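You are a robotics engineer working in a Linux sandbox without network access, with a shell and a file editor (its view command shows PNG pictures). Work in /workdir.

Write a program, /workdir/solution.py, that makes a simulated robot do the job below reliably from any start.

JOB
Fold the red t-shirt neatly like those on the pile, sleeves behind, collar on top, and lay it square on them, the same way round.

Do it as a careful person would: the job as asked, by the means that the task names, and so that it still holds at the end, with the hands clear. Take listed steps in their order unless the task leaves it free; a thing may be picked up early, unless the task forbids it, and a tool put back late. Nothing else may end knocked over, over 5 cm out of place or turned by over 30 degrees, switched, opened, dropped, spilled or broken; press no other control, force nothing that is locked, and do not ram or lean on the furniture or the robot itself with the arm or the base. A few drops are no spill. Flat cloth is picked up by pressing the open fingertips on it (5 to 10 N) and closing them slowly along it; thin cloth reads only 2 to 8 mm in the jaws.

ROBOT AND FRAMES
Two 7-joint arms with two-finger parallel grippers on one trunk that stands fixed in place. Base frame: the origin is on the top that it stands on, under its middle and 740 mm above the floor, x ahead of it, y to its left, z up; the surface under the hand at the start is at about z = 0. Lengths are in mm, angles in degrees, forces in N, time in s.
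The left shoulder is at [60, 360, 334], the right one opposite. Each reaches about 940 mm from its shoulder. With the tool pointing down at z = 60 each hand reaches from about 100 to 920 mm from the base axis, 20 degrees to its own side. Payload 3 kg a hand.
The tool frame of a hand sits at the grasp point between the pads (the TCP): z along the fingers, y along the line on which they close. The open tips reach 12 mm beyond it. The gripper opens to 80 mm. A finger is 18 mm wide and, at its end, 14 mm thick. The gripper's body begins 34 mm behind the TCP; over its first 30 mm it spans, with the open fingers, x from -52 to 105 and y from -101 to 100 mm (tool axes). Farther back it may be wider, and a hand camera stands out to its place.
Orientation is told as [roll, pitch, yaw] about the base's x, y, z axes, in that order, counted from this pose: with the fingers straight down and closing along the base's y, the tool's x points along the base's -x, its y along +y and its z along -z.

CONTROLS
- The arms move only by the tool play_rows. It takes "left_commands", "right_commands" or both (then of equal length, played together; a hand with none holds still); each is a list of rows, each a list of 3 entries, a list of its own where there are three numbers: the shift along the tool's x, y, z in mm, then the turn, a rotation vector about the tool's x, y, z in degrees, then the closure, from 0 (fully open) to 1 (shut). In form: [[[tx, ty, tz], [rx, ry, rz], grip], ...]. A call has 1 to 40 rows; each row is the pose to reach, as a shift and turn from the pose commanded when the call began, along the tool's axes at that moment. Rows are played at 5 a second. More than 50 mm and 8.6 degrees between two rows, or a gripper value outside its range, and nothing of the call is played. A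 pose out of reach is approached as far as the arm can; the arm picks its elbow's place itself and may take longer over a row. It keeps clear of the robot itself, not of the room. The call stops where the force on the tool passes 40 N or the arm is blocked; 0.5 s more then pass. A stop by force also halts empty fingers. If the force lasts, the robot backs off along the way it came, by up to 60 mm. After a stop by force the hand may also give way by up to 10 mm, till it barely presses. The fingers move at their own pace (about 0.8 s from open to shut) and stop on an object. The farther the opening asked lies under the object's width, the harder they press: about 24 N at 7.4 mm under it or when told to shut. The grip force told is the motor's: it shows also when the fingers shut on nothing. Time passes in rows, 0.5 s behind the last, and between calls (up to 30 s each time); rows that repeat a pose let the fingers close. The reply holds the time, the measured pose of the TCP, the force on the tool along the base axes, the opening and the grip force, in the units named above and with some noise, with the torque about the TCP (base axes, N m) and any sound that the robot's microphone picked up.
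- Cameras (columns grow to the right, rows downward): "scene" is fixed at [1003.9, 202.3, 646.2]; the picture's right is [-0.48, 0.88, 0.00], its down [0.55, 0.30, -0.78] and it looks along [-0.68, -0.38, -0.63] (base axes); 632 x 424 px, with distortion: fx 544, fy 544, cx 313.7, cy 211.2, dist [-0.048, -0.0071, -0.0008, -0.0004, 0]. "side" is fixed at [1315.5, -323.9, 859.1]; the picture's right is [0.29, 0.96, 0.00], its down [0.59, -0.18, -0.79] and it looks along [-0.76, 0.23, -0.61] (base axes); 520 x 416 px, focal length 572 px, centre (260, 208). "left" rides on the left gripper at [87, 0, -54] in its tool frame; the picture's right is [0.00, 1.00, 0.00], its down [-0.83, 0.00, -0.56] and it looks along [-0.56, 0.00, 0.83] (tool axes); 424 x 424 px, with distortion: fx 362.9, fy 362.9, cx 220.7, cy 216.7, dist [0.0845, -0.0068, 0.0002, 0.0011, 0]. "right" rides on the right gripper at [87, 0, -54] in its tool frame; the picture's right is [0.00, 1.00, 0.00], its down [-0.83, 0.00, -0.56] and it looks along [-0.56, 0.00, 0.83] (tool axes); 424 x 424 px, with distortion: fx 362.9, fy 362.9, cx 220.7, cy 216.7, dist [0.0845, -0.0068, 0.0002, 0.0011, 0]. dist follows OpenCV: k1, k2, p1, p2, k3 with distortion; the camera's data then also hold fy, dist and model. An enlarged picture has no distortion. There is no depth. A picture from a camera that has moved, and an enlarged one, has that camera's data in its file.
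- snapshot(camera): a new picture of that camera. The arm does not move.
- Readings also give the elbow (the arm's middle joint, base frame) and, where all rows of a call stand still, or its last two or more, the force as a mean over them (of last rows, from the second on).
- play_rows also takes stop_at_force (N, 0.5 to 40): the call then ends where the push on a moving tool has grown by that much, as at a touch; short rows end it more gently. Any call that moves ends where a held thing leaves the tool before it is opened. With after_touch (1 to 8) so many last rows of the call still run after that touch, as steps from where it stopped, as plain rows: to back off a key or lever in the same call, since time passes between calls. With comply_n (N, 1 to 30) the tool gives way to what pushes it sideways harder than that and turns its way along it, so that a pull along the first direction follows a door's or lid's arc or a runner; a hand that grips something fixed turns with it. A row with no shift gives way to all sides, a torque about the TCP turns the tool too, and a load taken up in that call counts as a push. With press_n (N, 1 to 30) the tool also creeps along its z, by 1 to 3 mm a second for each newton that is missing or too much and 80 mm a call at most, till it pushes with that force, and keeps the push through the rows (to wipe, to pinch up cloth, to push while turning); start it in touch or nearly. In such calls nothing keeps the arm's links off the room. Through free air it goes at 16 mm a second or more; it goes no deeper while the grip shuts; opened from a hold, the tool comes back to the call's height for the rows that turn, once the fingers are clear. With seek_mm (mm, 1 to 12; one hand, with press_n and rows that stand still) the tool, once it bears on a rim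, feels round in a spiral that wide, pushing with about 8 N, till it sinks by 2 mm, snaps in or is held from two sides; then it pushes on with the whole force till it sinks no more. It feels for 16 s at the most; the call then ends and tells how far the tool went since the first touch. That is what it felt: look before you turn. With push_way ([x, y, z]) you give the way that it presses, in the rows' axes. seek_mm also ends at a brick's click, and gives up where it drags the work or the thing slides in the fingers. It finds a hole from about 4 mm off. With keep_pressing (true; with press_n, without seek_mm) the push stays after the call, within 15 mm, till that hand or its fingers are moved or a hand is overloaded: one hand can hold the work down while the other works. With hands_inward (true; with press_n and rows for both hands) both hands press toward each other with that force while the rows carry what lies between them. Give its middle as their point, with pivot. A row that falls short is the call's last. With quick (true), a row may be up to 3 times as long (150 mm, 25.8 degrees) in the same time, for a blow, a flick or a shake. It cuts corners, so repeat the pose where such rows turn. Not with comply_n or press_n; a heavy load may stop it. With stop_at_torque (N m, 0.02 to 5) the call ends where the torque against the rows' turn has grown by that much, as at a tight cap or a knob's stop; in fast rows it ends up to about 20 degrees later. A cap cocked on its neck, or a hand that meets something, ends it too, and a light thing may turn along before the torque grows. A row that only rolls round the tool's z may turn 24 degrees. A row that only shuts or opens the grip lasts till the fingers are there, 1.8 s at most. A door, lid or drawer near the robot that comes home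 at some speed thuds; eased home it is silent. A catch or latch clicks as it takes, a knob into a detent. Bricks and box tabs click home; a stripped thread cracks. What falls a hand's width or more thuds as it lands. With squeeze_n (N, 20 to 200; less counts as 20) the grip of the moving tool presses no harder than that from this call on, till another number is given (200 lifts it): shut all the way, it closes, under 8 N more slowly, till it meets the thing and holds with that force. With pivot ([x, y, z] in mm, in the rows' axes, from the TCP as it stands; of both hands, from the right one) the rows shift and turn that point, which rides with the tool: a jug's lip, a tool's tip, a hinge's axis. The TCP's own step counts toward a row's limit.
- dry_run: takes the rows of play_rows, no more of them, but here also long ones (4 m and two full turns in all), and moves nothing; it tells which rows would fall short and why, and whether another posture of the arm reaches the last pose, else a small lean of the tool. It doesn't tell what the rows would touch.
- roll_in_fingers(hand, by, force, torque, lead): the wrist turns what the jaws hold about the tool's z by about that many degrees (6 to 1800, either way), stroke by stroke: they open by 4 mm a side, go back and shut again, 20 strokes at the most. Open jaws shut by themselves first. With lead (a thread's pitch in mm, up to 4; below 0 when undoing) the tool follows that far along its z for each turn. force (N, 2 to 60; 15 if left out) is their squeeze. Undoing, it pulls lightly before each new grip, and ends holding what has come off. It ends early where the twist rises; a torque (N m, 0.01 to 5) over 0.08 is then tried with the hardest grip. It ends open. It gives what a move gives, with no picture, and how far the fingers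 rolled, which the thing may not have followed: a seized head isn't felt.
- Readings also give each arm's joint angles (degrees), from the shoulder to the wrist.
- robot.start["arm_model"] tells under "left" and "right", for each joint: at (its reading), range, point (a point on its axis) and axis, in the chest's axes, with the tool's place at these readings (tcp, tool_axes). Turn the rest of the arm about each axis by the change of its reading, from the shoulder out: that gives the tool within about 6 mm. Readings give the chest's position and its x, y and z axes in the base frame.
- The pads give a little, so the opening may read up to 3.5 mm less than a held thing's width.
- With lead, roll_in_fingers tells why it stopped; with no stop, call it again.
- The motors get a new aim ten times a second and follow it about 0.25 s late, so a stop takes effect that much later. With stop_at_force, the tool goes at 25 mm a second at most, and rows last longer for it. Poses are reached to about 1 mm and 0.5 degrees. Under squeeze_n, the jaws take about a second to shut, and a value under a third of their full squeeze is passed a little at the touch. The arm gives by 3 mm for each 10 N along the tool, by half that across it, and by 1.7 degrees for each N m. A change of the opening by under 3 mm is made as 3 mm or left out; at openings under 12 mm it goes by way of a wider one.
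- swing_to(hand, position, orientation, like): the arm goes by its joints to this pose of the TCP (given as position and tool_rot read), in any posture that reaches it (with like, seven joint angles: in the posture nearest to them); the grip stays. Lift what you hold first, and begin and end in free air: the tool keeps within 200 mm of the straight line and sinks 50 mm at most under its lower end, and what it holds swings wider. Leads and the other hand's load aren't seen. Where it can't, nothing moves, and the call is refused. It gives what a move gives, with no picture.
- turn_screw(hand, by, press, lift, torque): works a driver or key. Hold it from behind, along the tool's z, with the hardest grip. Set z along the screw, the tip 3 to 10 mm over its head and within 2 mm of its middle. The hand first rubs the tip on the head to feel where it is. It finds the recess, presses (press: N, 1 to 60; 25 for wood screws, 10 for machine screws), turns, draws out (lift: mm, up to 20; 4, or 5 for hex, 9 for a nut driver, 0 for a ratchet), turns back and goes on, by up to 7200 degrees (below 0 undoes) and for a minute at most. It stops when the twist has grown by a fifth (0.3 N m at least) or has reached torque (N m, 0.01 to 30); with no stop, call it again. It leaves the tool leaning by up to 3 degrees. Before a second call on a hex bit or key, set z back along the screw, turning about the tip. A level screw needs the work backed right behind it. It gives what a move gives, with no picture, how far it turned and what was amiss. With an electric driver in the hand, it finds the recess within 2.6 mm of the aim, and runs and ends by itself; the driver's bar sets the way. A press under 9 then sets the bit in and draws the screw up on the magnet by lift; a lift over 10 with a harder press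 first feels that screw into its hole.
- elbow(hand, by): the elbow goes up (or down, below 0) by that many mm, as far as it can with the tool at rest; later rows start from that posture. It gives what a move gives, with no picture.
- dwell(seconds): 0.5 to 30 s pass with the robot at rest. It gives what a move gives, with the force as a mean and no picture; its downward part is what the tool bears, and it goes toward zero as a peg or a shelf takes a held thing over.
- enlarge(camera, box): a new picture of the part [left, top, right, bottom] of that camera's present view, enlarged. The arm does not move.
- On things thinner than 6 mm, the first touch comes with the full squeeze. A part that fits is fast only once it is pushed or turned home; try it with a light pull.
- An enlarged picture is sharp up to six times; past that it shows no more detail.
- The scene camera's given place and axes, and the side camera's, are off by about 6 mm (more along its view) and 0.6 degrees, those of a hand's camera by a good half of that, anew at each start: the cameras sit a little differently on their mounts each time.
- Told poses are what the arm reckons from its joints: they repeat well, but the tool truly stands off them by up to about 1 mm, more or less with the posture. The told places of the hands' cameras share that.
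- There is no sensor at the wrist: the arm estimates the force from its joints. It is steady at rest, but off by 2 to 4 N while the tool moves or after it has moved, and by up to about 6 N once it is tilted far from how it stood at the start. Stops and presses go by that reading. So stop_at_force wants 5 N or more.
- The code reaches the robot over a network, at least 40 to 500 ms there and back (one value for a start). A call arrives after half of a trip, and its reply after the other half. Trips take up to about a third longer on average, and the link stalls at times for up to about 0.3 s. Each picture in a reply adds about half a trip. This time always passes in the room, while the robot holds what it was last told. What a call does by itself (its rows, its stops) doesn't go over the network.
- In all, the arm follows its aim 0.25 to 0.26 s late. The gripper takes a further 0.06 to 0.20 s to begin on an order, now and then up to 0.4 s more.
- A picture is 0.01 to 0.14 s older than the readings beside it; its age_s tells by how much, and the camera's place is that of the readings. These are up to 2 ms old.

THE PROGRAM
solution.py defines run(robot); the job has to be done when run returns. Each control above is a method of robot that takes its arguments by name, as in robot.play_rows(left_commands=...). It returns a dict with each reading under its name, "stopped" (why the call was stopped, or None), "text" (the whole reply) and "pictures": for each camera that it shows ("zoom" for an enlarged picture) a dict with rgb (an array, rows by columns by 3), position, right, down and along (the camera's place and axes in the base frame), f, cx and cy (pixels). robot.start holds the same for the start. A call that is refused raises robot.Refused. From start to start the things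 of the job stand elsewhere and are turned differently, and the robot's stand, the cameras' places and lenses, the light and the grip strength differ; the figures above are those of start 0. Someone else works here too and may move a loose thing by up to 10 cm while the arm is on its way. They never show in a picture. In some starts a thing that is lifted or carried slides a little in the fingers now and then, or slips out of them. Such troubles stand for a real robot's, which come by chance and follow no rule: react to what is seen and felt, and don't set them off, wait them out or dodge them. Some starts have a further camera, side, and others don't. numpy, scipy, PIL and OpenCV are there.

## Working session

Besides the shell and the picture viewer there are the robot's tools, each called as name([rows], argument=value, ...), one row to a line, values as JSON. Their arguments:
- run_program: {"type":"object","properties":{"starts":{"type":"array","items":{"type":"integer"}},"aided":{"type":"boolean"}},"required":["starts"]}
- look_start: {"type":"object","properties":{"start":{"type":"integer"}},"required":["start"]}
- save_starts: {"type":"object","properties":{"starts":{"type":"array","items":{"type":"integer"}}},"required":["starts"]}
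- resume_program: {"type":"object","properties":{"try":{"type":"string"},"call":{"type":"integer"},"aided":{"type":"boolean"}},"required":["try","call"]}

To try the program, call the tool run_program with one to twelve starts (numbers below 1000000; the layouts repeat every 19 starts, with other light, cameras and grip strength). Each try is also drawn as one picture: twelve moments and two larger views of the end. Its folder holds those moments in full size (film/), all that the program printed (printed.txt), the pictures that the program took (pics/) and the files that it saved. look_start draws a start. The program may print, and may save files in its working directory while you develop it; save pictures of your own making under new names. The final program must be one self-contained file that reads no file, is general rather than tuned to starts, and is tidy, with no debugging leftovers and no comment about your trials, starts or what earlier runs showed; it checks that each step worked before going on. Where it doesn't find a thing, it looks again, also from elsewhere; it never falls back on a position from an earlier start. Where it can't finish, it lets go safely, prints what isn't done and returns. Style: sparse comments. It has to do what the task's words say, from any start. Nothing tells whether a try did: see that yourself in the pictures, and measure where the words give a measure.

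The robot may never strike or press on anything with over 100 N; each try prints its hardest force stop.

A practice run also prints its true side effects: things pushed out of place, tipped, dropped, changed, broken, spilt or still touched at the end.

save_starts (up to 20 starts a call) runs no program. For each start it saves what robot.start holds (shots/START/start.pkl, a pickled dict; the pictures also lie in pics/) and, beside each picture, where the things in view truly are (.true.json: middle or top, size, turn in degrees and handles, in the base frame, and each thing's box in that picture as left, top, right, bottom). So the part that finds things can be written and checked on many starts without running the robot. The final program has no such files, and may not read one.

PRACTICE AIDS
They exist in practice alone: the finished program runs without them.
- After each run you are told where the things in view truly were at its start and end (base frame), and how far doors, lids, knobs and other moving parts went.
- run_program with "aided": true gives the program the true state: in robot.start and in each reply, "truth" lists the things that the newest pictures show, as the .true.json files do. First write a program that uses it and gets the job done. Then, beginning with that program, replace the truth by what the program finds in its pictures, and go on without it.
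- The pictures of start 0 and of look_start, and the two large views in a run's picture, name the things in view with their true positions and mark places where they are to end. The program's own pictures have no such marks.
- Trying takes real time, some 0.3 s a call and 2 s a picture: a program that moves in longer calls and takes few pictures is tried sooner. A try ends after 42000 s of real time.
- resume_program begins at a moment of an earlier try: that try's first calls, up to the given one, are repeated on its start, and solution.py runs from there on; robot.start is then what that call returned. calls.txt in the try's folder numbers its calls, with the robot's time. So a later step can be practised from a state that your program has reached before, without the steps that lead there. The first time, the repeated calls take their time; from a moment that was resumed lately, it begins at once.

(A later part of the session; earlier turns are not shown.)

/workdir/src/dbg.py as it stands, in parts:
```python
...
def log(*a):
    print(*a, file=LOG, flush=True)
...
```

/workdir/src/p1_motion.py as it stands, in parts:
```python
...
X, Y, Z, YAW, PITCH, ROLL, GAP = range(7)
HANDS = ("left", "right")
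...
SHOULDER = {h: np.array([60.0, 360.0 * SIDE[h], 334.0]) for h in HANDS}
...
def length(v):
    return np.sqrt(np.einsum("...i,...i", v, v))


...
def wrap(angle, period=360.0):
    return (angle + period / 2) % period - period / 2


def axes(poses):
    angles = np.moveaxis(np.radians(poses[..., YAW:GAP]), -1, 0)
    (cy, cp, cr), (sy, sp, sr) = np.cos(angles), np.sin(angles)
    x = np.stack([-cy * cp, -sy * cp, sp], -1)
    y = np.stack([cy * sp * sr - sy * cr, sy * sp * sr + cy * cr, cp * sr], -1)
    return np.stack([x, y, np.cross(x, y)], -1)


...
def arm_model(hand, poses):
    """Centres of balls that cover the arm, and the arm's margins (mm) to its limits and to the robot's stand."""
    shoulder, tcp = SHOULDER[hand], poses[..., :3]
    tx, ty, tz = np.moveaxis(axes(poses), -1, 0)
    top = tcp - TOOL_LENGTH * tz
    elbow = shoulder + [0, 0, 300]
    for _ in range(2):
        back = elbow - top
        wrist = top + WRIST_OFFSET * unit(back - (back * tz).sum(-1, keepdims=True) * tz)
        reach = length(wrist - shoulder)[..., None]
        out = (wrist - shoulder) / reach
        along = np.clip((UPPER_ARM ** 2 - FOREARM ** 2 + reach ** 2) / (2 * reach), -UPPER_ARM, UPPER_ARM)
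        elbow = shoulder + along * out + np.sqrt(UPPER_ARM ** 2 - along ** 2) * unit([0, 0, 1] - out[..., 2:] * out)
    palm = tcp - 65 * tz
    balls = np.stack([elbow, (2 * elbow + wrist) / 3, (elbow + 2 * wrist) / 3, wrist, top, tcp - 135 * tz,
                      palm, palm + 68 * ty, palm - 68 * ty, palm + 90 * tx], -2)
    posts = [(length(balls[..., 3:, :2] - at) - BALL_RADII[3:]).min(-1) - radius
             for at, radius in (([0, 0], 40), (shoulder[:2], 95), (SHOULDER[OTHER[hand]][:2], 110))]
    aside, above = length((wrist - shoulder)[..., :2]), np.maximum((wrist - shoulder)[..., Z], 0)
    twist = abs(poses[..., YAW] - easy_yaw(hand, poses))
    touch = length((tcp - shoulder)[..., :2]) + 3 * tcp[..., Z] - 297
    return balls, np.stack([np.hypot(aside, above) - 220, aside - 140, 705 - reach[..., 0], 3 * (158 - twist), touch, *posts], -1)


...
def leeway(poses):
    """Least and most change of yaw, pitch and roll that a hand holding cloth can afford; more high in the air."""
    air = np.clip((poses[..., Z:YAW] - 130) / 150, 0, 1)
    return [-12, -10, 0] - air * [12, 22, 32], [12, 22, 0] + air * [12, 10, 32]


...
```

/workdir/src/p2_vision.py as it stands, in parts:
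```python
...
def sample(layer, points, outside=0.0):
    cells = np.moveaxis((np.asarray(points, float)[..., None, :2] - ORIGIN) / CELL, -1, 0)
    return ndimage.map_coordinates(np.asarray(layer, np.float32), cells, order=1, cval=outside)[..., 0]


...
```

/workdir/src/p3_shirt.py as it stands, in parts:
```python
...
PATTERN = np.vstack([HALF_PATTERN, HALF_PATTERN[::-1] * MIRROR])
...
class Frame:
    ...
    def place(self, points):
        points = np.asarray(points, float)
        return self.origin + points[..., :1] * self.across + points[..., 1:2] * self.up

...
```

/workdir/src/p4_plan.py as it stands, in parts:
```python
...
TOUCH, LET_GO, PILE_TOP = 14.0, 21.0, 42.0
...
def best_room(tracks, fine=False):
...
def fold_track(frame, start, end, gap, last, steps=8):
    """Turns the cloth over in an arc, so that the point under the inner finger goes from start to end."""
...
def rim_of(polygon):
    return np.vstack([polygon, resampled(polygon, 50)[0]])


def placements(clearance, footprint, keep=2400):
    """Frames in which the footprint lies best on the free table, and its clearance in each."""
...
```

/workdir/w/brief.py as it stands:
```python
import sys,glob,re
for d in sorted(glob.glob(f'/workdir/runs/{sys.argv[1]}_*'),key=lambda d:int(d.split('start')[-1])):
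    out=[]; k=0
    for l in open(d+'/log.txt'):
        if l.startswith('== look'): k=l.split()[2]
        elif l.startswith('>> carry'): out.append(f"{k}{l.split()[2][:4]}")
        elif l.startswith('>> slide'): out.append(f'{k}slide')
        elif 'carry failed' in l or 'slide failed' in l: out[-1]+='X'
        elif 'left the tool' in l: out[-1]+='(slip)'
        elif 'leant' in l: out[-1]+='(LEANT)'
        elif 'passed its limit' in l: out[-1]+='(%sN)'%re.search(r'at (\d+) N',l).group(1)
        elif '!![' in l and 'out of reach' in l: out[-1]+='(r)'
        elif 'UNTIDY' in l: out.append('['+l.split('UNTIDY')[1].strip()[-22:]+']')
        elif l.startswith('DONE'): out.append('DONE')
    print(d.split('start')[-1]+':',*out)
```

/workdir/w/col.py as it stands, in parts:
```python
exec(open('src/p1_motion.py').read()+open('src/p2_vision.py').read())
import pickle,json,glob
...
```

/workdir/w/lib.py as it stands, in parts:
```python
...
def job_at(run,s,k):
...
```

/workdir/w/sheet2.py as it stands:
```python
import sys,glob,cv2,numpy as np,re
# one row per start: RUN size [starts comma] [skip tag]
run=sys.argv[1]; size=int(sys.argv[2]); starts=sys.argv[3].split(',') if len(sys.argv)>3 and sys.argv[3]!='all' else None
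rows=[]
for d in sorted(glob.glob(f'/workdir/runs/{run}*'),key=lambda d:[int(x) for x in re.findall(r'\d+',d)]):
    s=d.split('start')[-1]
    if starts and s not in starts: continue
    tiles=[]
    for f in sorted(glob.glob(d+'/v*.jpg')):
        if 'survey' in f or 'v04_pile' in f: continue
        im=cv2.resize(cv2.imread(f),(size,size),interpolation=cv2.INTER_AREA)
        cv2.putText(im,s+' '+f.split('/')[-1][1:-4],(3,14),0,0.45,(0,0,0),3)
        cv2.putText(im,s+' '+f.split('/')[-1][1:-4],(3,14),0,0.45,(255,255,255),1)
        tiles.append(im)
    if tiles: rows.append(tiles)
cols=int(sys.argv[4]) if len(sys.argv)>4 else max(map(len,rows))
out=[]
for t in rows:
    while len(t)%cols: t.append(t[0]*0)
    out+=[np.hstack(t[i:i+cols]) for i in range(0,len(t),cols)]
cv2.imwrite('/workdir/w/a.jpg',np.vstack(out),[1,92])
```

View /workdir/w/a.jpg

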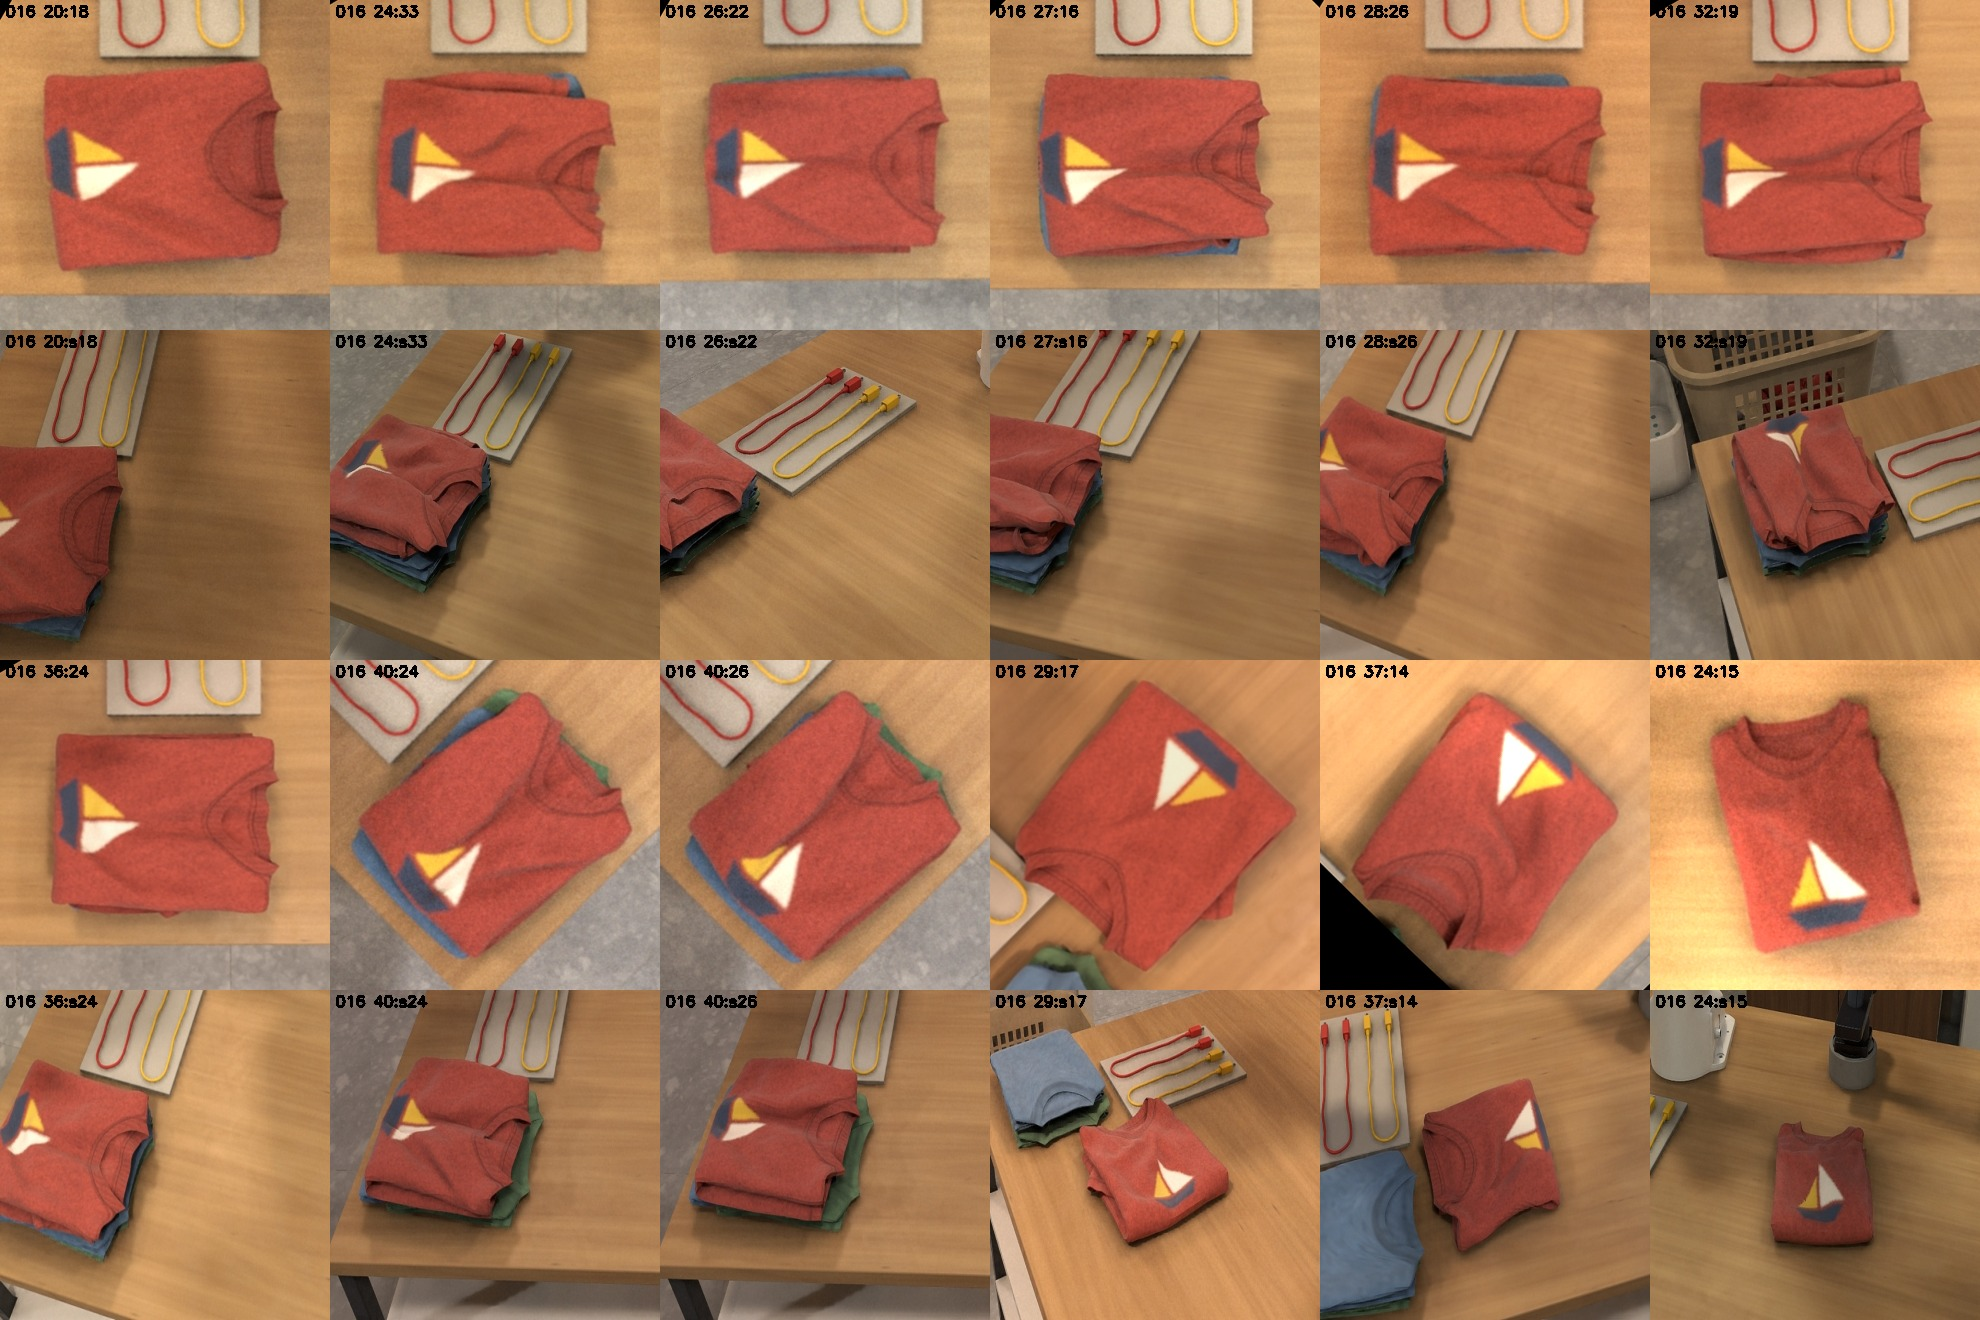

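```bash
cd /workdir; for s in 20 24 26 27 28 32 36 40; do echo "$s: $(grep -B1 '^   meas' runs/016_start$s/log.txt | grep look | awk '{printf "%s:%s ",$5,$8}')"; done; python - <<'E'
exec(open('/workdir/w/lib.py').read())
for s in (29,40,37):
    last=None
    for f in sorted(glob.glob(f'runs/016_start{s}/o*.pkl')):
        o=pickle.load(open(f,'rb')); b=[t for t in o['all'] if 'blue t' in t['name']]
        if b and b[0]['centre']!=last: last=b[0]['centre']; print(s,f[-7:],last)
E
grep -B3 -A1 leant runs/016_start20/log.txt | cut -c1-220; for s in 24 25 37; do echo "-- $s"; grep -A14 'carry halve' runs/016_start$s/log.txt | grep -E 'carry halve|!!|elbow' | sed 's/hand out of reach, approached as far as the arm can//' | cut -c1-230; done
```

```text
20: call102:37.0 call115:36.0 call126:77.0 
24: call103:45.0 call238:49.0 call253:37.0 call266:81.0 
26: call112:38.0 call127:37.0 call142:80.0 
27: call82:42.0 call93:43.0 call104:86.0 
28: call147:39.0 call159:45.0 call175:45.0 call190:86.0 
32: call114:38.0 call128:39.0 call141:80.0 
36: call136:35.0 call152:36.0 call166:78.0 
40: call130:37.0 call143:39.0 call155:83.0 call167:83.0 call179:83.0 
29 o01.pkl [659.0, -278.0, 31.0]
29 o12.pkl [661.0, -282.0, 31.0]
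29 o17.pkl [674.0, -293.0, 31.0]
40 o01.pkl [647.0, -268.0, 31.0]
40 o21.pkl [678.0, -305.0, 31.0]
37 o01.pkl [647.0, -268.0, 31.0]
37 o09.pkl [648.0, -269.0, 31.0]
 #94 pinch n6 R3114 t232.2 l[260, 54] z22.7 w29.4 F1 r[299, -80] z23.4 w29.1 F1 
 #95 press n5 R3148 t233.7 l[260, 53] z17.4 w29.3 F8 r[299, -79] z17.1 w29.1 F4 
 #96 press n3 R3165 t234.5 r[299, -80] z17.7 w29.1 F0 !!['stopped in row 2 (left hand): the arm was blocked (hand on the other arm); the commanded pose is now the measured one']
 #97 press n3 R3190 t235.7 r[299, -79] z16.5 w29.0 F8 !!['the right forearm leant on something, up to 9 N']
 #98 pinch n6 R3239 t237.4 l[278, 59] z23.2 w2.1 F-0 r[318, -73] z19.6 w4.1 F1 
-- 24
>> carry halve 8 {'l': [[584, 149, 14, -75, -8], [212, 55, 33, -78, -3]], 'r': [[621, 18, 14, 105, -8], [246, -83, 33, 105, -10]]}
 #101 rise elbow[18, -313, 655] R3449 t248.9 r[202, -96] z109.1 w30.0 F1 ['right : row 1']
 !! UNTIDY the folded shirt is not neat
 #106 rise elbow[63, -225, 631] R3466 t254.9 r[296, 88] z384.3 w80.0 F2 ['right : row 1']
>> carry halve 8 {'l': [[584, 141, 14, -76, -8], [207, 50, 33, -79, -3]], 'r': [[617, 9, 14, 104, -8], [240, -88, 33, 107, -2]]}
 #232 let_go n10 R6996 t590.8 l[163, 41] z82.9 w29.8 F-2 r[196, -99] z67.2 w29.9 F2 !!['right : row 8 (row 8: joint 4 at its end (1 is at the shoulder); short by 17.0 mm and 0.0 degrees)']
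 #233 rise n3 R6997 t591.6 l[163, 40] z89.5 w29.8 F-2 r[196, -99] z67.2 w29.9 F2 !!['right : row 1 (row 1: joint 4 at its end (1 is at the shoulder); short by 12.0 mm and 0.0 degrees)']
 #234 rise n3 R6999 t592.4 l[163, 40] z89.6 w29.8 F-2 r[196, -99] z67.2 w29.9 F3 !!['right : row 1 (row 1: joint 4 at its end (1 is at the shoulder); short by 12.0 mm and 0.0 degrees)']
 #236 rise elbow[150, -376, 648] R7003 t595.0 r[196, -98] z99.5 w29.9 F2 ['right : row 1']
-- 25
>> carry halve 15 {'r': [[203, -95, 14, 76, -10], [582, -203, 33, 75, -8]], 'l': [[236, 37, 14, -105, -8], [620, -66, 33, -105, -8]]}
 !! carry failed
 #136 rise elbow[20, -277, 647] R4825 t343.1 r[222, -99] z96.8 w30.2 F-1 ['right : row 1']
 #137 travel n13 R4831 t345.0 l[280, -8] z156.1 w41.8 F-1 r[314, -152] z136.4 w42.0 F-1 !!['left : row 3 (row 3: the arm would meet the other arm; short by 11.0 mm and 1.0 degrees)']
 #138 travel elbow[48, -340, 660] R4837 t347.0 r[314, -152] z136.0 w42.0 F-0 ['right : row 1']
>> carry halve 20 {'r': [[223, -99, 14, 75, -10], [587, -207, 33, 75, -8]], 'l': [[258, 32, 14, -105, -8], [624, -70, 33, -105, -8]]}
 #144 pinch n6 R4875 t358.8 l[258, 32] z49.9 w37.6 F-2 r[222, -99] z41.8 w39.1 F-0 !!['left : row 3 (row 3: the arm would meet the other arm; short by 8.0 mm and 0.0 degrees)']
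 !! carry failed
 #146 rise elbow[-8, -306, 649] R4890 t363.8 r[223, -99] z117.9 w38.2 F-1 ['right : row 1']
>> carry halve 21 {'r': [[225, -100, 14, 75, -10], [578, -202, 33, 75, -8]], 'l': [[259, 31, 14, -105, -8], [614, -65, 33, -105, -8]]}
 #151 rise elbow[109, -210, 620] R4912 t369.4 r[428, -6] z384.3 w80.0 F1 ['right : row 1']
 #153 pinch n6 R4930 t373.6 l[260, 31] z76.1 w46.9 F0 r[225, -98] z99.7 w46.9 F-1 !!["right : row 1 (row 1: the arm would meet the robot's body; short by 23.0 mm and 0.0 degrees)"]
 #154 let_go n10 R4939 t376.2 l[260, 32] z101.0 w46.0 F-1 r[226, -97] z116.9 w46.0 F-1 !!["right : row 7 (row 7: the arm would meet the robot's body; short by 7.0 mm and 0.0 degrees)"]
 !! carry failed
 #155 rise elbow[140, -394, 649] R4942 t377.1 r[226, -97] z116.8 w46.0 F-0 ['right : row 1']
 !! UNTIDY the shirt could not be folded in half
 #160 rise elbow[122, -219, 622] R4964 t382.7 r[429, -5] z383.8 w79.0 F-1 ['right : row 1']
-- 37
>> carry halve 17 {'r': [[161, 22, 14, 44, -8], [450, -271, 33, 44, -8]], 'l': [[278, 106, 14, -136, -7], [545, -154, 33, -136, -8]]}
 !! carry failed
 #96 rise elbow[157, 341, 645] R3619 t272.0 l[291, 92] z96.6 w29.6 F-1 ['left : row 1']
>> carry halve 16 {'r': [[164, 15, 14, 44, -8], [447, -268, 33, 44, -8]], 'l': [[289, 93, 14, -136, -8], [532, -141, 33, -136, -8]]}
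 #106 carry n19 R3922 t303.1 l[500, -110] z105.6 w4.6 F-2 r[421, -242] z105.9 w4.2 F-1 !!['left : row 15 (row 15: joint 1 at its end (1 is at the shoulder); short by 18.0 mm and 0.0 degrees)']
 #107 carry elbow[386, 369, 316] R3958 t304.4 l[500, -110] z106.1 w4.6 F-2 ['left : row 1']
 #108 carry n9 R3990 t305.6 l[501, -110] z105.3 w4.6 F-1 r[421, -241] z105.9 w4.2 F-1 !!['left : row 1 (row 1: joint 1 at its end (1 is at the shoulder); short by 6.0 mm and 0.0 degrees)']
 #109 carry elbow[386, 369, 314] R4023 t306.9 l[501, -110] z105.6 w4.6 F-1 ['left : row 1']
 #110 carry n16 R4053 t308.3 l[502, -111] z103.2 w4.6 F-1 r[421, -242] z105.8 w4.2 F-2 !!['left : row 2 (row 2: joint 1, 2 at its end (1 is at the shoulder); short by 9.0 mm and 0.0 degrees)']
 #111 carry elbow[386, 369, 316] R4084 t309.6 l[502, -111] z103.2 w4.6 F-1 ['left : row 1']
 #112 carry n4 R4106 t310.8 l[503, -111] z101.8 w4.6 F-1 r[426, -248] z93.7 w4.2 F-2 !!['left : row 1 (row 1: joint 1 at its end (1 is at the shoulder); short by 13.0 mm and 0.0 degrees)']
 #113 carry elbow[386, 369, 314] R4138 t312.1 l[502, -111] z101.4 w4.6 F0 ['left : row 1']
 #114 carry n7 R4165 t313.2 l[505, -111] z100.0 w4.6 F-0 r[426, -248] z93.6 w4.2 F-2 !!['left : row 1 (row 1: joint 1 at its end (1 is at the shoulder); short by 5.0 mm and 0.0 degrees)']
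```

```bash
cd /workdir; cat > w/fk.py <<'E'
exec(open('/workdir/w/lib.py').read())
ST=pickle.load(open('/workdir/shots/0/start.pkl','rb')); AM=ST['arm_model']
def fk(h,q):
    J=AM[h]['joints'] if isinstance(AM[h],dict) and 'joints' in AM[h] else None
    R=np.eye(3); t=np.zeros(3); P=[]; A=[]
    for j,a in zip(J,q):
        p=R@j['point']+t; ax=R@j['axis']; P.append(p); A.append(ax)
        D=Rotation.from_rotvec(ax*np.radians(a-j['at'])).as_matrix(); R=D@R; t=D@(t-p)+p
    return np.array(P+[R@AM[h]['tcp']+t])+ST['chest_position'] if 'chest_position' in ST else np.array(P+[R@AM[h]['tcp']+t])+[0,0,334],np.array(A)
def rows(run,s): return {r['n']:r for r in map(json.loads,open(f'/workdir/runs/{run}_start{s}/full.jsonl'))}
def qof(r,h): return r[[k for k in r if k.startswith(h+'_joint')][0]]
def poseof(r,h): return np.array([*r[h+'_position'],*r[h+'_tool_rot'][::-1],0.])
if __name__=='__main__':
    print([j['range'] for j in AM['left']['joints']])
    for s,ns in ((20,(91,93,95,97,99)),(25,(134,143,144,152,153)),(37,(92,102,106)),(24,(230,231,232)),(40,(121,126))):
        R=rows('016',s)
        for n in ns:
            if n not in R: continue
            r=R[n]
            for h in HANDS:
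                P,A=fk(h,qof(r,h)); b=arm_model(h,poseof(r,h))[0]
                print(s,n,h[0],np.round(qof(r,h)).astype(int),'tcp',P[-1].round(),'elb',np.round(r[h+'_elbow']),'wrist',P[5].round(),'model',b[0].round(),b[3].round())
E
python w/fk.py
```

```text
Traceback (most recent call last):
  File "/workdir/w/fk.py", line 14, in <module>
    print([j['range'] for j in AM['left']['joints']])
                               ~~~~~~~~~~^^^^^^^^^^
KeyError: 'joints'
```

```bash
cd /workdir; python - <<'E'
import pickle
S=pickle.load(open('shots/0/start.pkl','rb')); print([k for k in S]); print(S['arm_model']['left'])
E
```

```text
['stopped', 'text', 'clock', 'left_position', 'left_tool_rot', 'left_ft_force', 'left_ft_torque', 'left_grip_width', 'left_grip_force', 'left_joint angles', 'left_elbow', 'right_position', 'right_tool_rot', 'right_ft_force', 'right_ft_torque', 'right_grip_width', 'right_grip_force', 'right_joint angles', 'right_elbow', 'chest position', 'chest axes', 'pictures', 'arm_model']
{'at': [17.49, -6.93, 4.74, 129.61, 0.65, 57.35, 21.81], 'range': [[-164.0, 164.0], [-99.0, 99.0], [-164.0, 164.0], [6.0, 174.0], [-164.0, 164.0], [-33.0, 179.0], [-209.0, 119.0]], 'point': [[60.0, 360.0, 0.0], [60.0, 360.0, 0.0], [23.6, 371.5, 313.7], [99.4, 340.4, 323.6], [440.4, 202.8, 185.6], [440.4, 202.8, 185.6], [522.0, 170.2, 78.5]], 'axis': [[0.0, 0.0, -1.0], [0.3005, 0.9538, 0.0], [0.1151, -0.0363, -0.9927], [0.3777, 0.9259, 0.01], [-0.7812, 0.3128, 0.5402], [0.372, 0.9282, 0.0004], [0.0007, -0.0007, 1.0]], 'slides': [False, False, False, False, False, False, False], 'tcp': [522.0, 170.2, -21.5], 'tool_axes': [[-1.0, 0.0006, 0.0007], [0.0006, 1.0, 0.0007], [-0.0007, 0.0007, -1.0]]}
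```

```bash
cd /workdir; sed -i "s/    J=AM\[h\]\['joints'\].*/    J=[dict(point=np.array(p),axis=np.array(a),at=t) for p,a,t in zip(AM[h]['point'],AM[h]['axis'],AM[h]['at'])]/; /j\['range'\]/d" w/fk.py; python w/fk.py | tr -d '.' | tr -s ' '
```

```text
20 93 l [ 29 0 31 166 16 6 -29] tcp [259 55 100] elb [104 288 649] wrist [187 142 295] model [105 289 650] [195 149 294]
20 93 r [ 60 1 -7 163 30 13 -84] tcp [299 -81 99] elb [ 113 -289 648] wrist [ 226 -143 302] model [ 117 -294 649] [ 235 -158 300]
20 95 l [ 49 21 5 162 -2 -11 -16] tcp [259 53 17] elb [179 209 598] wrist [202 154 210] model [156 195 599] [188 142 211]
20 95 r [ 52 21 7 152 71 3 -120] tcp [299 -79 17] elb [ 170 -204 599] wrist [221 -88 228] model [ 173 -213 603] [ 226 -143 220]
20 97 l [ 50 21 5 162 -2 -11 -16] tcp [261 53 18] elb [178 210 599] wrist [203 154 211] model [156 196 600] [188 142 212]
20 97 r [ 47 22 12 153 69 1 -119] tcp [299 -79 17] elb [ 177 -208 598] wrist [219 -90 226] model [ 173 -212 602] [ 225 -143 219]
20 99 l [ -2 37 18 120 -10 21 -51] tcp [619 177 34] elb [312 343 541] wrist [529 236 231] model [297 286 547] [523 216 233]
20 99 r [ 43 55 -14 81 27 46 -92] tcp [666 38 33] elb [ 297 -167 450] wrist [590 -14 238] model [ 318 -200 455] [596 -28 236]
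25 134 l [ 38 22 17 159 -2 -5 -50] tcp [255 30 21] elb [194 224 599] wrist [212 130 218] model [148 195 602] [192 112 221]
25 134 r [-38 -40 121 161 114 33 -98] tcp [ 223 -100 20] elb [ -82 -161 551] wrist [ 131 -102 226] model [ 109 -190 609] [ 125 -136 220]
25 143 l [ 14 4 45 162 17 11 -62] tcp [257 32 99] elb [120 284 646] wrist [200 118 299] model [110 278 646] [204 122 299]
25 143 r [ 50 -5 21 173 55 3 -58] tcp [226 -97 102] elb [ 68 -305 656] wrist [ 132 -157 298] model [ 83 -321 657] [ 157 -196 292]
25 144 l [ 30 15 24 160 -3 0 -49] tcp [258 32 50] elb [178 253 619] wrist [216 133 247] model [137 226 622] [198 117 249]
25 144 r [-36 -32 116 162 108 28 -95] tcp [222 -99 42] elb [ -59 -184 582] wrist [ 131 -105 248] model [ 114 -221 625] [ 133 -170 236]
25 152 l [ 14 3 46 162 18 10 -63] tcp [258 31 101] elb [118 284 646] wrist [199 118 300] model [109 279 647] [203 122 299]
25 152 r [-74 9 115 174 -49 3 14] tcp [225 -97 102] elb [ 136 -354 652] wrist [ 215 -218 292] model [ 83 -321 657] [ 158 -196 293]
25 153 l [ 20 10 36 161 3 5 -53] tcp [260 31 76] elb [156 273 634] wrist [212 128 273] model [124 253 636] [203 120 275]
25 153 r [-73 8 114 174 -48 2 13] tcp [225 -98 100] elb [ 135 -348 652] wrist [ 214 -218 290] model [ 85 -318 657] [ 158 -196 291]
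37 92 l [ 160 -31 -134 156 -76 16 -38] tcp [278 107 23] elb [280 376 575] wrist [309 211 220] model [164 230 615] [217 164 232]
37 92 r [ 68 22 -3 150 -66 2 88] tcp [161 22 24] elb [ 135 -182 597] wrist [199 -63 228] model [ 115 -180 601] [144 -85 221]
37 102 l [ 164 -31 -136 155 -70 15 -42] tcp [289 94 23] elb [281 365 574] wrist [315 201 219] model [168 228 612] [230 152 232]
37 102 r [ 63 22 0 150 -76 3 95] tcp [164 15 23] elb [ 148 -187 597] wrist [210 -64 229] model [ 118 -181 601] [146 -94 219]
37 106 l [164 -94 -91 100 -88 85 -52] tcp [ 500 -110 106] elb [386 369 312] wrist [509 -3 304] model [232 187 551] [452 -35 312]
37 106 r [ 37 1 -16 163 21 9 -44] tcp [ 421 -242 106] elb [ 140 -328 649] wrist [ 313 -262 302] model [ 142 -333 649] [ 314 -276 301]
24 230 l [ 9 34 13 127 -2 15 -56] tcp [565 135 19] elb [299 304 549] wrist [476 195 216] model [283 263 552] [472 181 218]
24 230 r [ 16 46 18 104 -10 30 -66] tcp [597 6 18] elb [ 325 -259 495] wrist [534 -74 218] model [ 295 -208 502] [524 -59 221]
24 231 l [ 56 15 1 164 -30 -2 7] tcp [207 51 34] elb [150 226 618] wrist [200 150 235] model [127 216 619] [163 140 235]
24 231 r [ 40 14 6 165 -33 0 -27] tcp [240 -87 34] elb [ 173 -252 620] wrist [ 225 -181 238] model [ 142 -232 623] [ 187 -163 239]
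24 232 l [ 43 1 28 169 -1 7 -7] tcp [163 41 83] elb [ 91 277 648] wrist [134 136 284] model [ 87 276 648] [132 135 285]
24 232 r [ -5 3 60 174 -20 4 -31] tcp [197 -99 68] elb [ 126 -294 647] wrist [ 176 -191 272] model [ 100 -281 648] [ 152 -181 272]
40 126 l [ 33 18 18 160 29 2 -115] tcp [290 98 21] elb [192 245 610] wrist [225 146 231] model [171 228 611] [230 157 230]
40 126 r [-49 -33 139 149 90 14 -38] tcp [189 -1 21] elb [ -44 -156 567] wrist [ 81 -29 217] model [ 132 -186 601] [ 164 -108 217]
```

```bash
cd /workdir; cat > w/t25.py <<'E'
exec(open('/workdir/w/fk.py').read().split("if __name__")[0])
D=[]
for d in sorted(glob.glob('runs/008_*')+glob.glob('runs/016_*')):
    L={int(l.split()[0][1:]):l for l in open(d+'/log.txt') if l.startswith(' #')}
    for r in map(json.loads,open(d+'/full.jsonl')):
        l=L[r['n']]
        for h in HANDS:
            p=poseof(r,h)
            if p[Z]>130: continue
            q=qof(r,h); P,A=fk(h,q); b=arm_model(h,p)[0]; tz=axes(p)[:,2]; back=b[0]-b[4]
            perp=length(back-(back@tz)*tz)
            m=re.search(h+r' hand\): the force.*at (\d+) N',l)
            D.append([perp,q[5],q[4],length(P[5]-b[3]),length(b[0]-r[h+'_elbow']),float(m.group(1)) if m else 0,l.split()[1]=='press',length(p[:2]-SHOULDER[h][:2])])
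D=np.array(D)
for a in range(80,440,20):
    m=(D[:,0]>=a)&(D[:,0]<a+20)
    if m.any(): print(a,m.sum(),'q6',np.percentile(D[m,1],[10,50,90]).round(),'|q5|',np.percentile(abs(D[m,2]),[50,90]).round(),'wrist',np.percentile(D[m,3],[50,90,100]).round(),'elbow',np.percentile(D[m,4],[50,90,100]).round(),'presses',D[m,6].sum(),'stops',D[m,5][D[m,5]>0])
for dist in (280,320,360,400,450):
    print(dist,[round(float((lambda p:(lambda b,tz:length((b[0]-b[4])-((b[0]-b[4])@tz)*tz))(arm_model('right',p)[0],axes(p)[:,2]))(np.array([60+dist,-360,16,0,pi,0,0.])))) for pi in (-8,0,8,16,22)])
E
python w/t25.py
```

```text
80 16 q6 [-13.   6.  31.] |q5| [ 82. 114.] wrist [ 20. 145. 147.] elbow [183. 269. 275.] presses 10.0 stops []
100 18 q6 [-24. -10.   1.] |q5| [24. 93.] wrist [17. 70. 88.] elbow [ 30. 174. 182.] presses 5.0 stops []
120 27 q6 [-9.  1. 14.] |q5| [76. 89.] wrist [ 71. 111. 115.] elbow [ 48. 182. 198.] presses 11.0 stops []
140 38 q6 [-5. -2.  7.] |q5| [43. 76.] wrist [ 35.  67. 105.] elbow [ 36.  64. 158.] presses 17.0 stops []
160 111 q6 [-0.  2. 15.] |q5| [39. 74.] wrist [ 44.  77. 109.] elbow [ 34. 119. 195.] presses 55.0 stops [53. 49.]
180 203 q6 [ 2.  4. 14.] |q5| [31. 66.] wrist [ 34.  70. 106.] elbow [ 33. 109. 246.] presses 73.0 stops [54. 64. 51.]
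200 248 q6 [ 5.  8. 13.] |q5| [29. 56.] wrist [ 29.  58. 100.] elbow [ 35.  86. 240.] presses 81.0 stops [66. 50. 53.]
220 214 q6 [ 8. 10. 14.] |q5| [22. 52.] wrist [19. 46. 68.] elbow [ 23.  77. 142.] presses 55.0 stops [60. 54.]
240 193 q6 [12. 14. 17.] |q5| [22. 44.] wrist [20. 39. 60.] elbow [ 30.  62. 121.] presses 70.0 stops [66. 53. 48. 48.]
260 268 q6 [15. 17. 20.] |q5| [16. 40.] wrist [16. 37. 78.] elbow [ 28.  68. 224.] presses 66.0 stops [51. 67.]
280 401 q6 [18. 20. 24.] |q5| [12. 38.] wrist [13. 34. 52.] elbow [ 25.  74. 128.] presses 79.0 stops [54. 50.]
300 392 q6 [21. 23. 26.] |q5| [13. 38.] wrist [13. 34. 65.] elbow [ 25.  76. 257.] presses 84.0 stops [73. 50.]
320 307 q6 [25. 27. 30.] |q5| [13. 30.] wrist [13. 31. 62.] elbow [ 30.  79. 256.] presses 58.0 stops []
340 312 q6 [29. 31. 33.] |q5| [11. 29.] wrist [12. 27. 63.] elbow [ 30.  73. 256.] presses 44.0 stops []
360 287 q6 [32. 35. 39.] |q5| [11. 33.] wrist [11. 31. 53.] elbow [ 30.  95. 197.] presses 54.0 stops []
380 230 q6 [37. 39. 46.] |q5| [12. 44.] wrist [12. 35. 66.] elbow [ 36. 115. 348.] presses 37.0 stops []
400 192 q6 [41. 44. 50.] |q5| [15. 37.] wrist [14. 33. 67.] elbow [ 41. 110. 350.] presses 25.0 stops []
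420 127 q6 [46. 48. 55.] |q5| [12. 35.] wrist [10. 29. 54.] elbow [ 29.  97. 277.] presses 18.0 stops []
280 [9, 113, 206, 285, 334]
320 [49, 147, 235, 308, 354]
360 [85, 178, 261, 330, 373]
400 [118, 207, 285, 351, 391]
450 [157, 241, 315, 376, 412]
```

```bash
cd /workdir; python - <<'E'
f='src/p1_motion.py'; s=open(f).read()
s=s.replace('''3 * (158 - twist), touch, *posts], -1)''','''3 * (158 - twist), touch, bend, *posts], -1)''')
s=s.replace('''    touch = length(''','''    bend = 0.4 * (length(np.cross(elbow - top, tz)) - 150)
    touch = length(''')
s=s.replace('''    return [-12, -10, 0] - air * [12, 22, 32], [12, 22, 0] + air * [12, 10, 32]''','''    roll = np.clip(poses[..., Z:YAW] - 21, 0, 12) * [0, 0, 1]
    return [-12, -14, 0] - air * [12, 18, 20] - roll, [12, 22, 0] + air * [12, 10, 20] + roll''')
open(f,'w').write(s)
E
cat > w/t22.py <<'E'
exec(open('/workdir/w/lib.py').read())
np.set_printoptions(linewidth=200)
import time
def sides_room(frame,fine):
    return np.min([best_room([fold_track(frame, (side * 130, 25), (side * 36, 25), 28, LET_GO, steps=1),
                        fold_track(frame, (side * 175, 337), (side * 20, 337), 28, LET_GO, steps=1)], fine) for side in (1, -1)],0)
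def hr(frame):
    T=[fold_track(frame, (x, 382), (x*1.04, 24), 30, 33, steps=1) for x in (-71, 71)]
    for t in T: t[...,-1,:]=t[...,-2,:]+(t[...,-1,:]-t[...,-2,:])*20/45
    return best_room(T, True)
for s,k in ((40,19),(29,16),(25,17),(24,14),(26,17),(20,13)):
    j,v,o=job_at('016',s,k); cl=j.eyes.clearance
    F,c=placements(cl,np.array([[-92,-35],[92,-35],[92,425],[-92,425.]]),keep=99999); m=c>0; F,c=F[m],c[m]
    i=np.random.default_rng(0).permutation(len(c))[:5000]; F,c=F[i],c[i]
    h=hr(F); good=h>-5; F,c,h=F[good],c[good],h[good]
    c2=sample(cl,F[:,None].place(rim_of(np.clip(PATTERN,[-195,0],[195,999]))),-99).min(1); sr=sides_room(F,True)
    print('start',s)
    for a in range(-180,180,15):
        m=abs(wrap(F.angle-a))<8
        if m.any():
            i=np.where(m,np.minimum(h,c+20),-99).argmax(); b=np.where(m,np.min([h,sr,c2+10],0),-99); k=b.argmax()
            if h[i]>8: print('  ',a,'half',round(h[i]),F[i].place([0,218]).round(),'| all',round(b[k]),F[k].place([0,218]).round(),round(h[k]),round(sr[k]),round(c2[k]))
E
python w/t22.py
```

```text
start 40
   -75 half 11 [353. -57.] | all -45 [289.   7.] -2 -45 -44
   -60 half 21 [358. -22.] | all -5 [374. -70.] 15 -5 -9
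   -45 half 21 [392. -68.] | all 14 [346. -98.] 18 14 10
   -30 half 20 [362. -66.] | all 14 [346. -98.] 18 14 10
   -15 half 19 [366. -74.] | all -1 [333. -93.] 5 -1 -3
   105 half 19 [338. -46.] | all -25 [335. -47.] 18 -25 -35
   120 half 20 [316. -16.] | all 8 [330. -66.] 9 15 -2
   135 half 16 [346.  -2.] | all 9 [328. -68.] 9 16 15
start 29
   -75 half 11 [353. -57.] | all -45 [289.   7.] -2 -45 -41
   -60 half 21 [358. -22.] | all 3 [390. -86.] 15 6 -7
   -45 half 21 [394. -34.] | all 14 [346. -98.] 18 14 13
   -30 half 21 [394. -34.] | all 14 [346. -98.] 18 14 13
   -15 half 19 [381. -93.] | all 0 [333. -77.] 5 12 -10
   105 half 20 [351. -31.] | all -22 [351. -63.] 16 -14 -32
   120 half 20 [316. -16.] | all 9 [330. -66.] 9 15 1
   135 half 16 [346.  -2.] | all 10 [ 312. -100.] 10 15 37
   150 half 12 [374. -38.] | all 7 [326. -70.] 7 13 25
start 25
   -150 half 16 [ 438. -130.] | all 13 [406. -34.] 13 18 7
   -135 half 23 [458. -70.] | all 18 [ 410. -102.] 18 19 18
   -120 half 23 [458. -70.] | all 18 [ 410. -102.] 18 19 18
   -105 half 19 [495.  -9.] | all 12 [ 463. -105.] 12 16 4
   -90 half 10 [517. -27.] | all 6 [469. -91.] 6 16 36
   -75 half 13 [401. -89.] | all 2 [433. -89.] 2 4 33
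   -60 half 18 [404. -88.] | all 18 [ 406. -102.] 18 18 20
   -45 half 21 [392. -68.] | all 18 [ 378. -146.] 18 18 70
   -30 half 21 [412. -64.] | all 20 [413. -61.] 20 20 16
   -15 half 23 [415.  -7.] | all 20 [430. -42.] 20 22 18
   0 half 23 [415.  -7.] | all 21 [463. -68.] 21 22 13
   15 half 21 [463.  -1.] | all 19 [446. -46.] 19 19 24
   30 half 27 [442. -70.] | all 19 [426. -54.] 21 19 11
   45 half 27 [442. -70.] | all 19 [408. -52.] 25 19 11
   60 half 23 [513. -95.] | all 18 [454. -50.] 18 18 11
   75 half 23 [513. -95.] | all 9 [478. -62.] 10 18 -1
   90 half 19 [421. -93.] | all 17 [ 488. -125.] 17 20 12
   105 half 20 [463. -47.] | all 19 [434. -78.] 19 20 38
   120 half 20 [463. -47.] | all 18 [399. -47.] 18 18 10
   135 half 18 [422. -86.] | all 16 [406. -86.] 16 23 20
   150 half 20 [419. -75.] | all 18 [ 419. -107.] 18 20 14
   165 half 20 [419. -75.] | all 18 [ 419. -107.] 18 20 14
start 24
   -165 half 16 [403.  99.] | all 16 [403.  99.] 16 17 28
   -150 half 19 [420. 128.] | all 16 [403.  99.] 16 17 28
   -135 half 20 [458. -38.] | all 19 [394. -38.] 19 19 26
   -120 half 23 [399.  23.] | all 21 [399.  23.] 23 21 48
   -105 half 23 [399.  23.] | all 21 [399.  23.] 23 21 48
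   -90 half 18 [389.  69.] | all 16 [469.  69.] 16 20 27
   -75 half 19 [481.  23.] | all 16 [449. -25.] 16 17 19
   -60 half 22 [374.  26.] | all 20 [374.  26.] 22 20 38
   -45 half 27 [442.  62.] | all 20 [374.  26.] 22 20 38
   -30 half 27 [442.  62.] | all 20 [426.  46.] 22 20 29
   -15 half 23 [415.  -7.] | all 22 [447.  25.] 22 23 22
   0 half 23 [415.  -7.] | all 22 [447.  25.] 22 23 22
   15 half 23 [463.  47.] | all 21 [446.  66.] 21 22 22
   30 half 27 [442. -54.] | all 21 [426.  -6.] 22 21 29
   45 half 27 [442. -54.] | all 21 [426.  -6.] 22 21 29
   60 half 21 [358.  -2.] | all 18 [390.  -2.] 18 19 22
   75 half 18 [481. -15.] | all 18 [449.  33.] 18 18 17
   90 half 16 [341. -29.] | all 14 [421. -29.] 14 17 29
   105 half 20 [431. -15.] | all 19 [431. -15.] 20 19 16
   120 half 24 [458.  62.] | all 19 [394.  78.] 19 19 26
   135 half 24 [458.  62.] | all 19 [394.  78.] 19 19 26
   150 half 18 [420. -57.] | all 17 [419. -27.] 17 20 12
   165 half 17 [419. -27.] | all 17 [419. -27.] 17 20 12
start 26
   -180 half 15 [465. -97.] | all 15 [465. -97.] 15 23 43
   -165 half 17 [467. -13.] | all 17 [467. -13.] 17 19 14
   -150 half 22 [470. -98.] | all 18 [454. -98.] 21 18 20
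   -135 half 24 [490. -70.] | all 19 [ 424. -132.] 19 26 49
   -120 half 24 [490. -70.] | all 18 [ 426. -102.] 19 18 16
   -105 half 16 [511. -41.] | all 13 [511. -89.] 13 19 4
   -90 half 9 [357. -91.] | all 6 [533. -91.] 6 23 22
   -75 half 12 [ 369. -121.] | all 2 [433. -89.] 2 4 13
   -60 half 19 [ 358. -150.] | all 18 [ 406. -102.] 18 18 16
   -45 half 21 [ 408. -116.] | all 20 [ 408. -116.] 21 20 33
   -30 half 21 [426. -50.] | all 19 [429. -61.] 19 22 14
   -15 half 23 [ 511. -135.] | all 22 [ 495. -119.] 22 24 24
   0 half 24 [495. -33.] | all 22 [ 495. -119.] 22 24 24
   15 half 29 [ 509. -139.] | all 20 [479. -65.] 21 20 40
   30 half 29 [ 509. -139.] | all 20 [ 493. -123.] 22 20 28
   45 half 27 [442. -86.] | all 18 [408. -52.] 25 19 8
   60 half 21 [ 548. -112.] | all 18 [465. -47.] 18 18 8
   75 half 19 [497. -95.] | all 18 [465. -47.] 18 18 8
   90 half 19 [389. -77.] | all 17 [ 507. -157.] 17 18 27
   105 half 19 [450. -46.] | all 19 [434. -78.] 19 20 36
   120 half 18 [383. -47.] | all 18 [447. -63.] 18 21 24
   135 half 17 [ 406. -118.] | all 17 [ 454. -102.] 17 32 20
   150 half 21 [468. -73.] | all 21 [ 451. -107.] 21 31 30
   165 half 21 [ 451. -107.] | all 21 [ 451. -107.] 21 31 30
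start 20
   -180 half 14 [465.  89.] | all 14 [465.  89.] 14 21 37
   -165 half 19 [467.   3.] | all 19 [467.   3.] 19 21 10
   -150 half 21 [452.  97.] | all 21 [452.  97.] 21 32 23
   -135 half 17 [506.  -6.] | all 17 [474.  42.] 17 29 11
   -120 half 23 [399.  23.] | all 21 [399.  23.] 23 21 40
   -105 half 23 [399.  23.] | all 21 [399.  23.] 23 21 40
   -90 half 19 [389. 101.] | all 16 [469.  69.] 16 20 80
   -75 half 20 [481.  39.] | all 17 [510.  86.] 17 19 9
   -60 half 22 [374.  26.] | all 20 [374.  26.] 22 20 38
   -45 half 27 [442.  62.] | all 20 [374.  26.] 22 20 38
   -30 half 27 [476. 113.] | all 20 [426.  46.] 22 20 58
   -15 half 29 [509. 131.] | all 22 [447.  25.] 22 23 50
   0 half 26 [511. -49.] | all 24 [495.  15.] 24 30 20
   15 half 26 [511. -49.] | all 24 [495.  15.] 24 30 20
   30 half 24 [413.  85.] | all 22 [413.  37.] 23 22 54
   45 half 23 [378.  58.] | all 21 [474.  58.] 21 21 40
   60 half 20 [374.  30.] | all 17 [470.  46.] 17 19 16
   75 half 15 [449.  49.] | all 15 [449.  49.] 15 17 34
   90 half 10 [357.  35.] | all 10 [421.  35.] 10 20 40
   105 half 18 [527.  33.] | all 17 [383.  33.] 17 18 12
   120 half 23 [490.  78.] | all 19 [477.  48.] 21 19 17
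   135 half 23 [470. 138.] | all 19 [424. 124.] 19 24 30
   150 half 23 [470. 138.] | all 18 [467.  21.] 18 19 14
   165 half 20 [467. -43.] | all 18 [467.  21.] 18 19 14
```

```bash
cd /workdir; python w/sheet2.py 016 165 22,28,36,40 12
```

```text
(no output)
```

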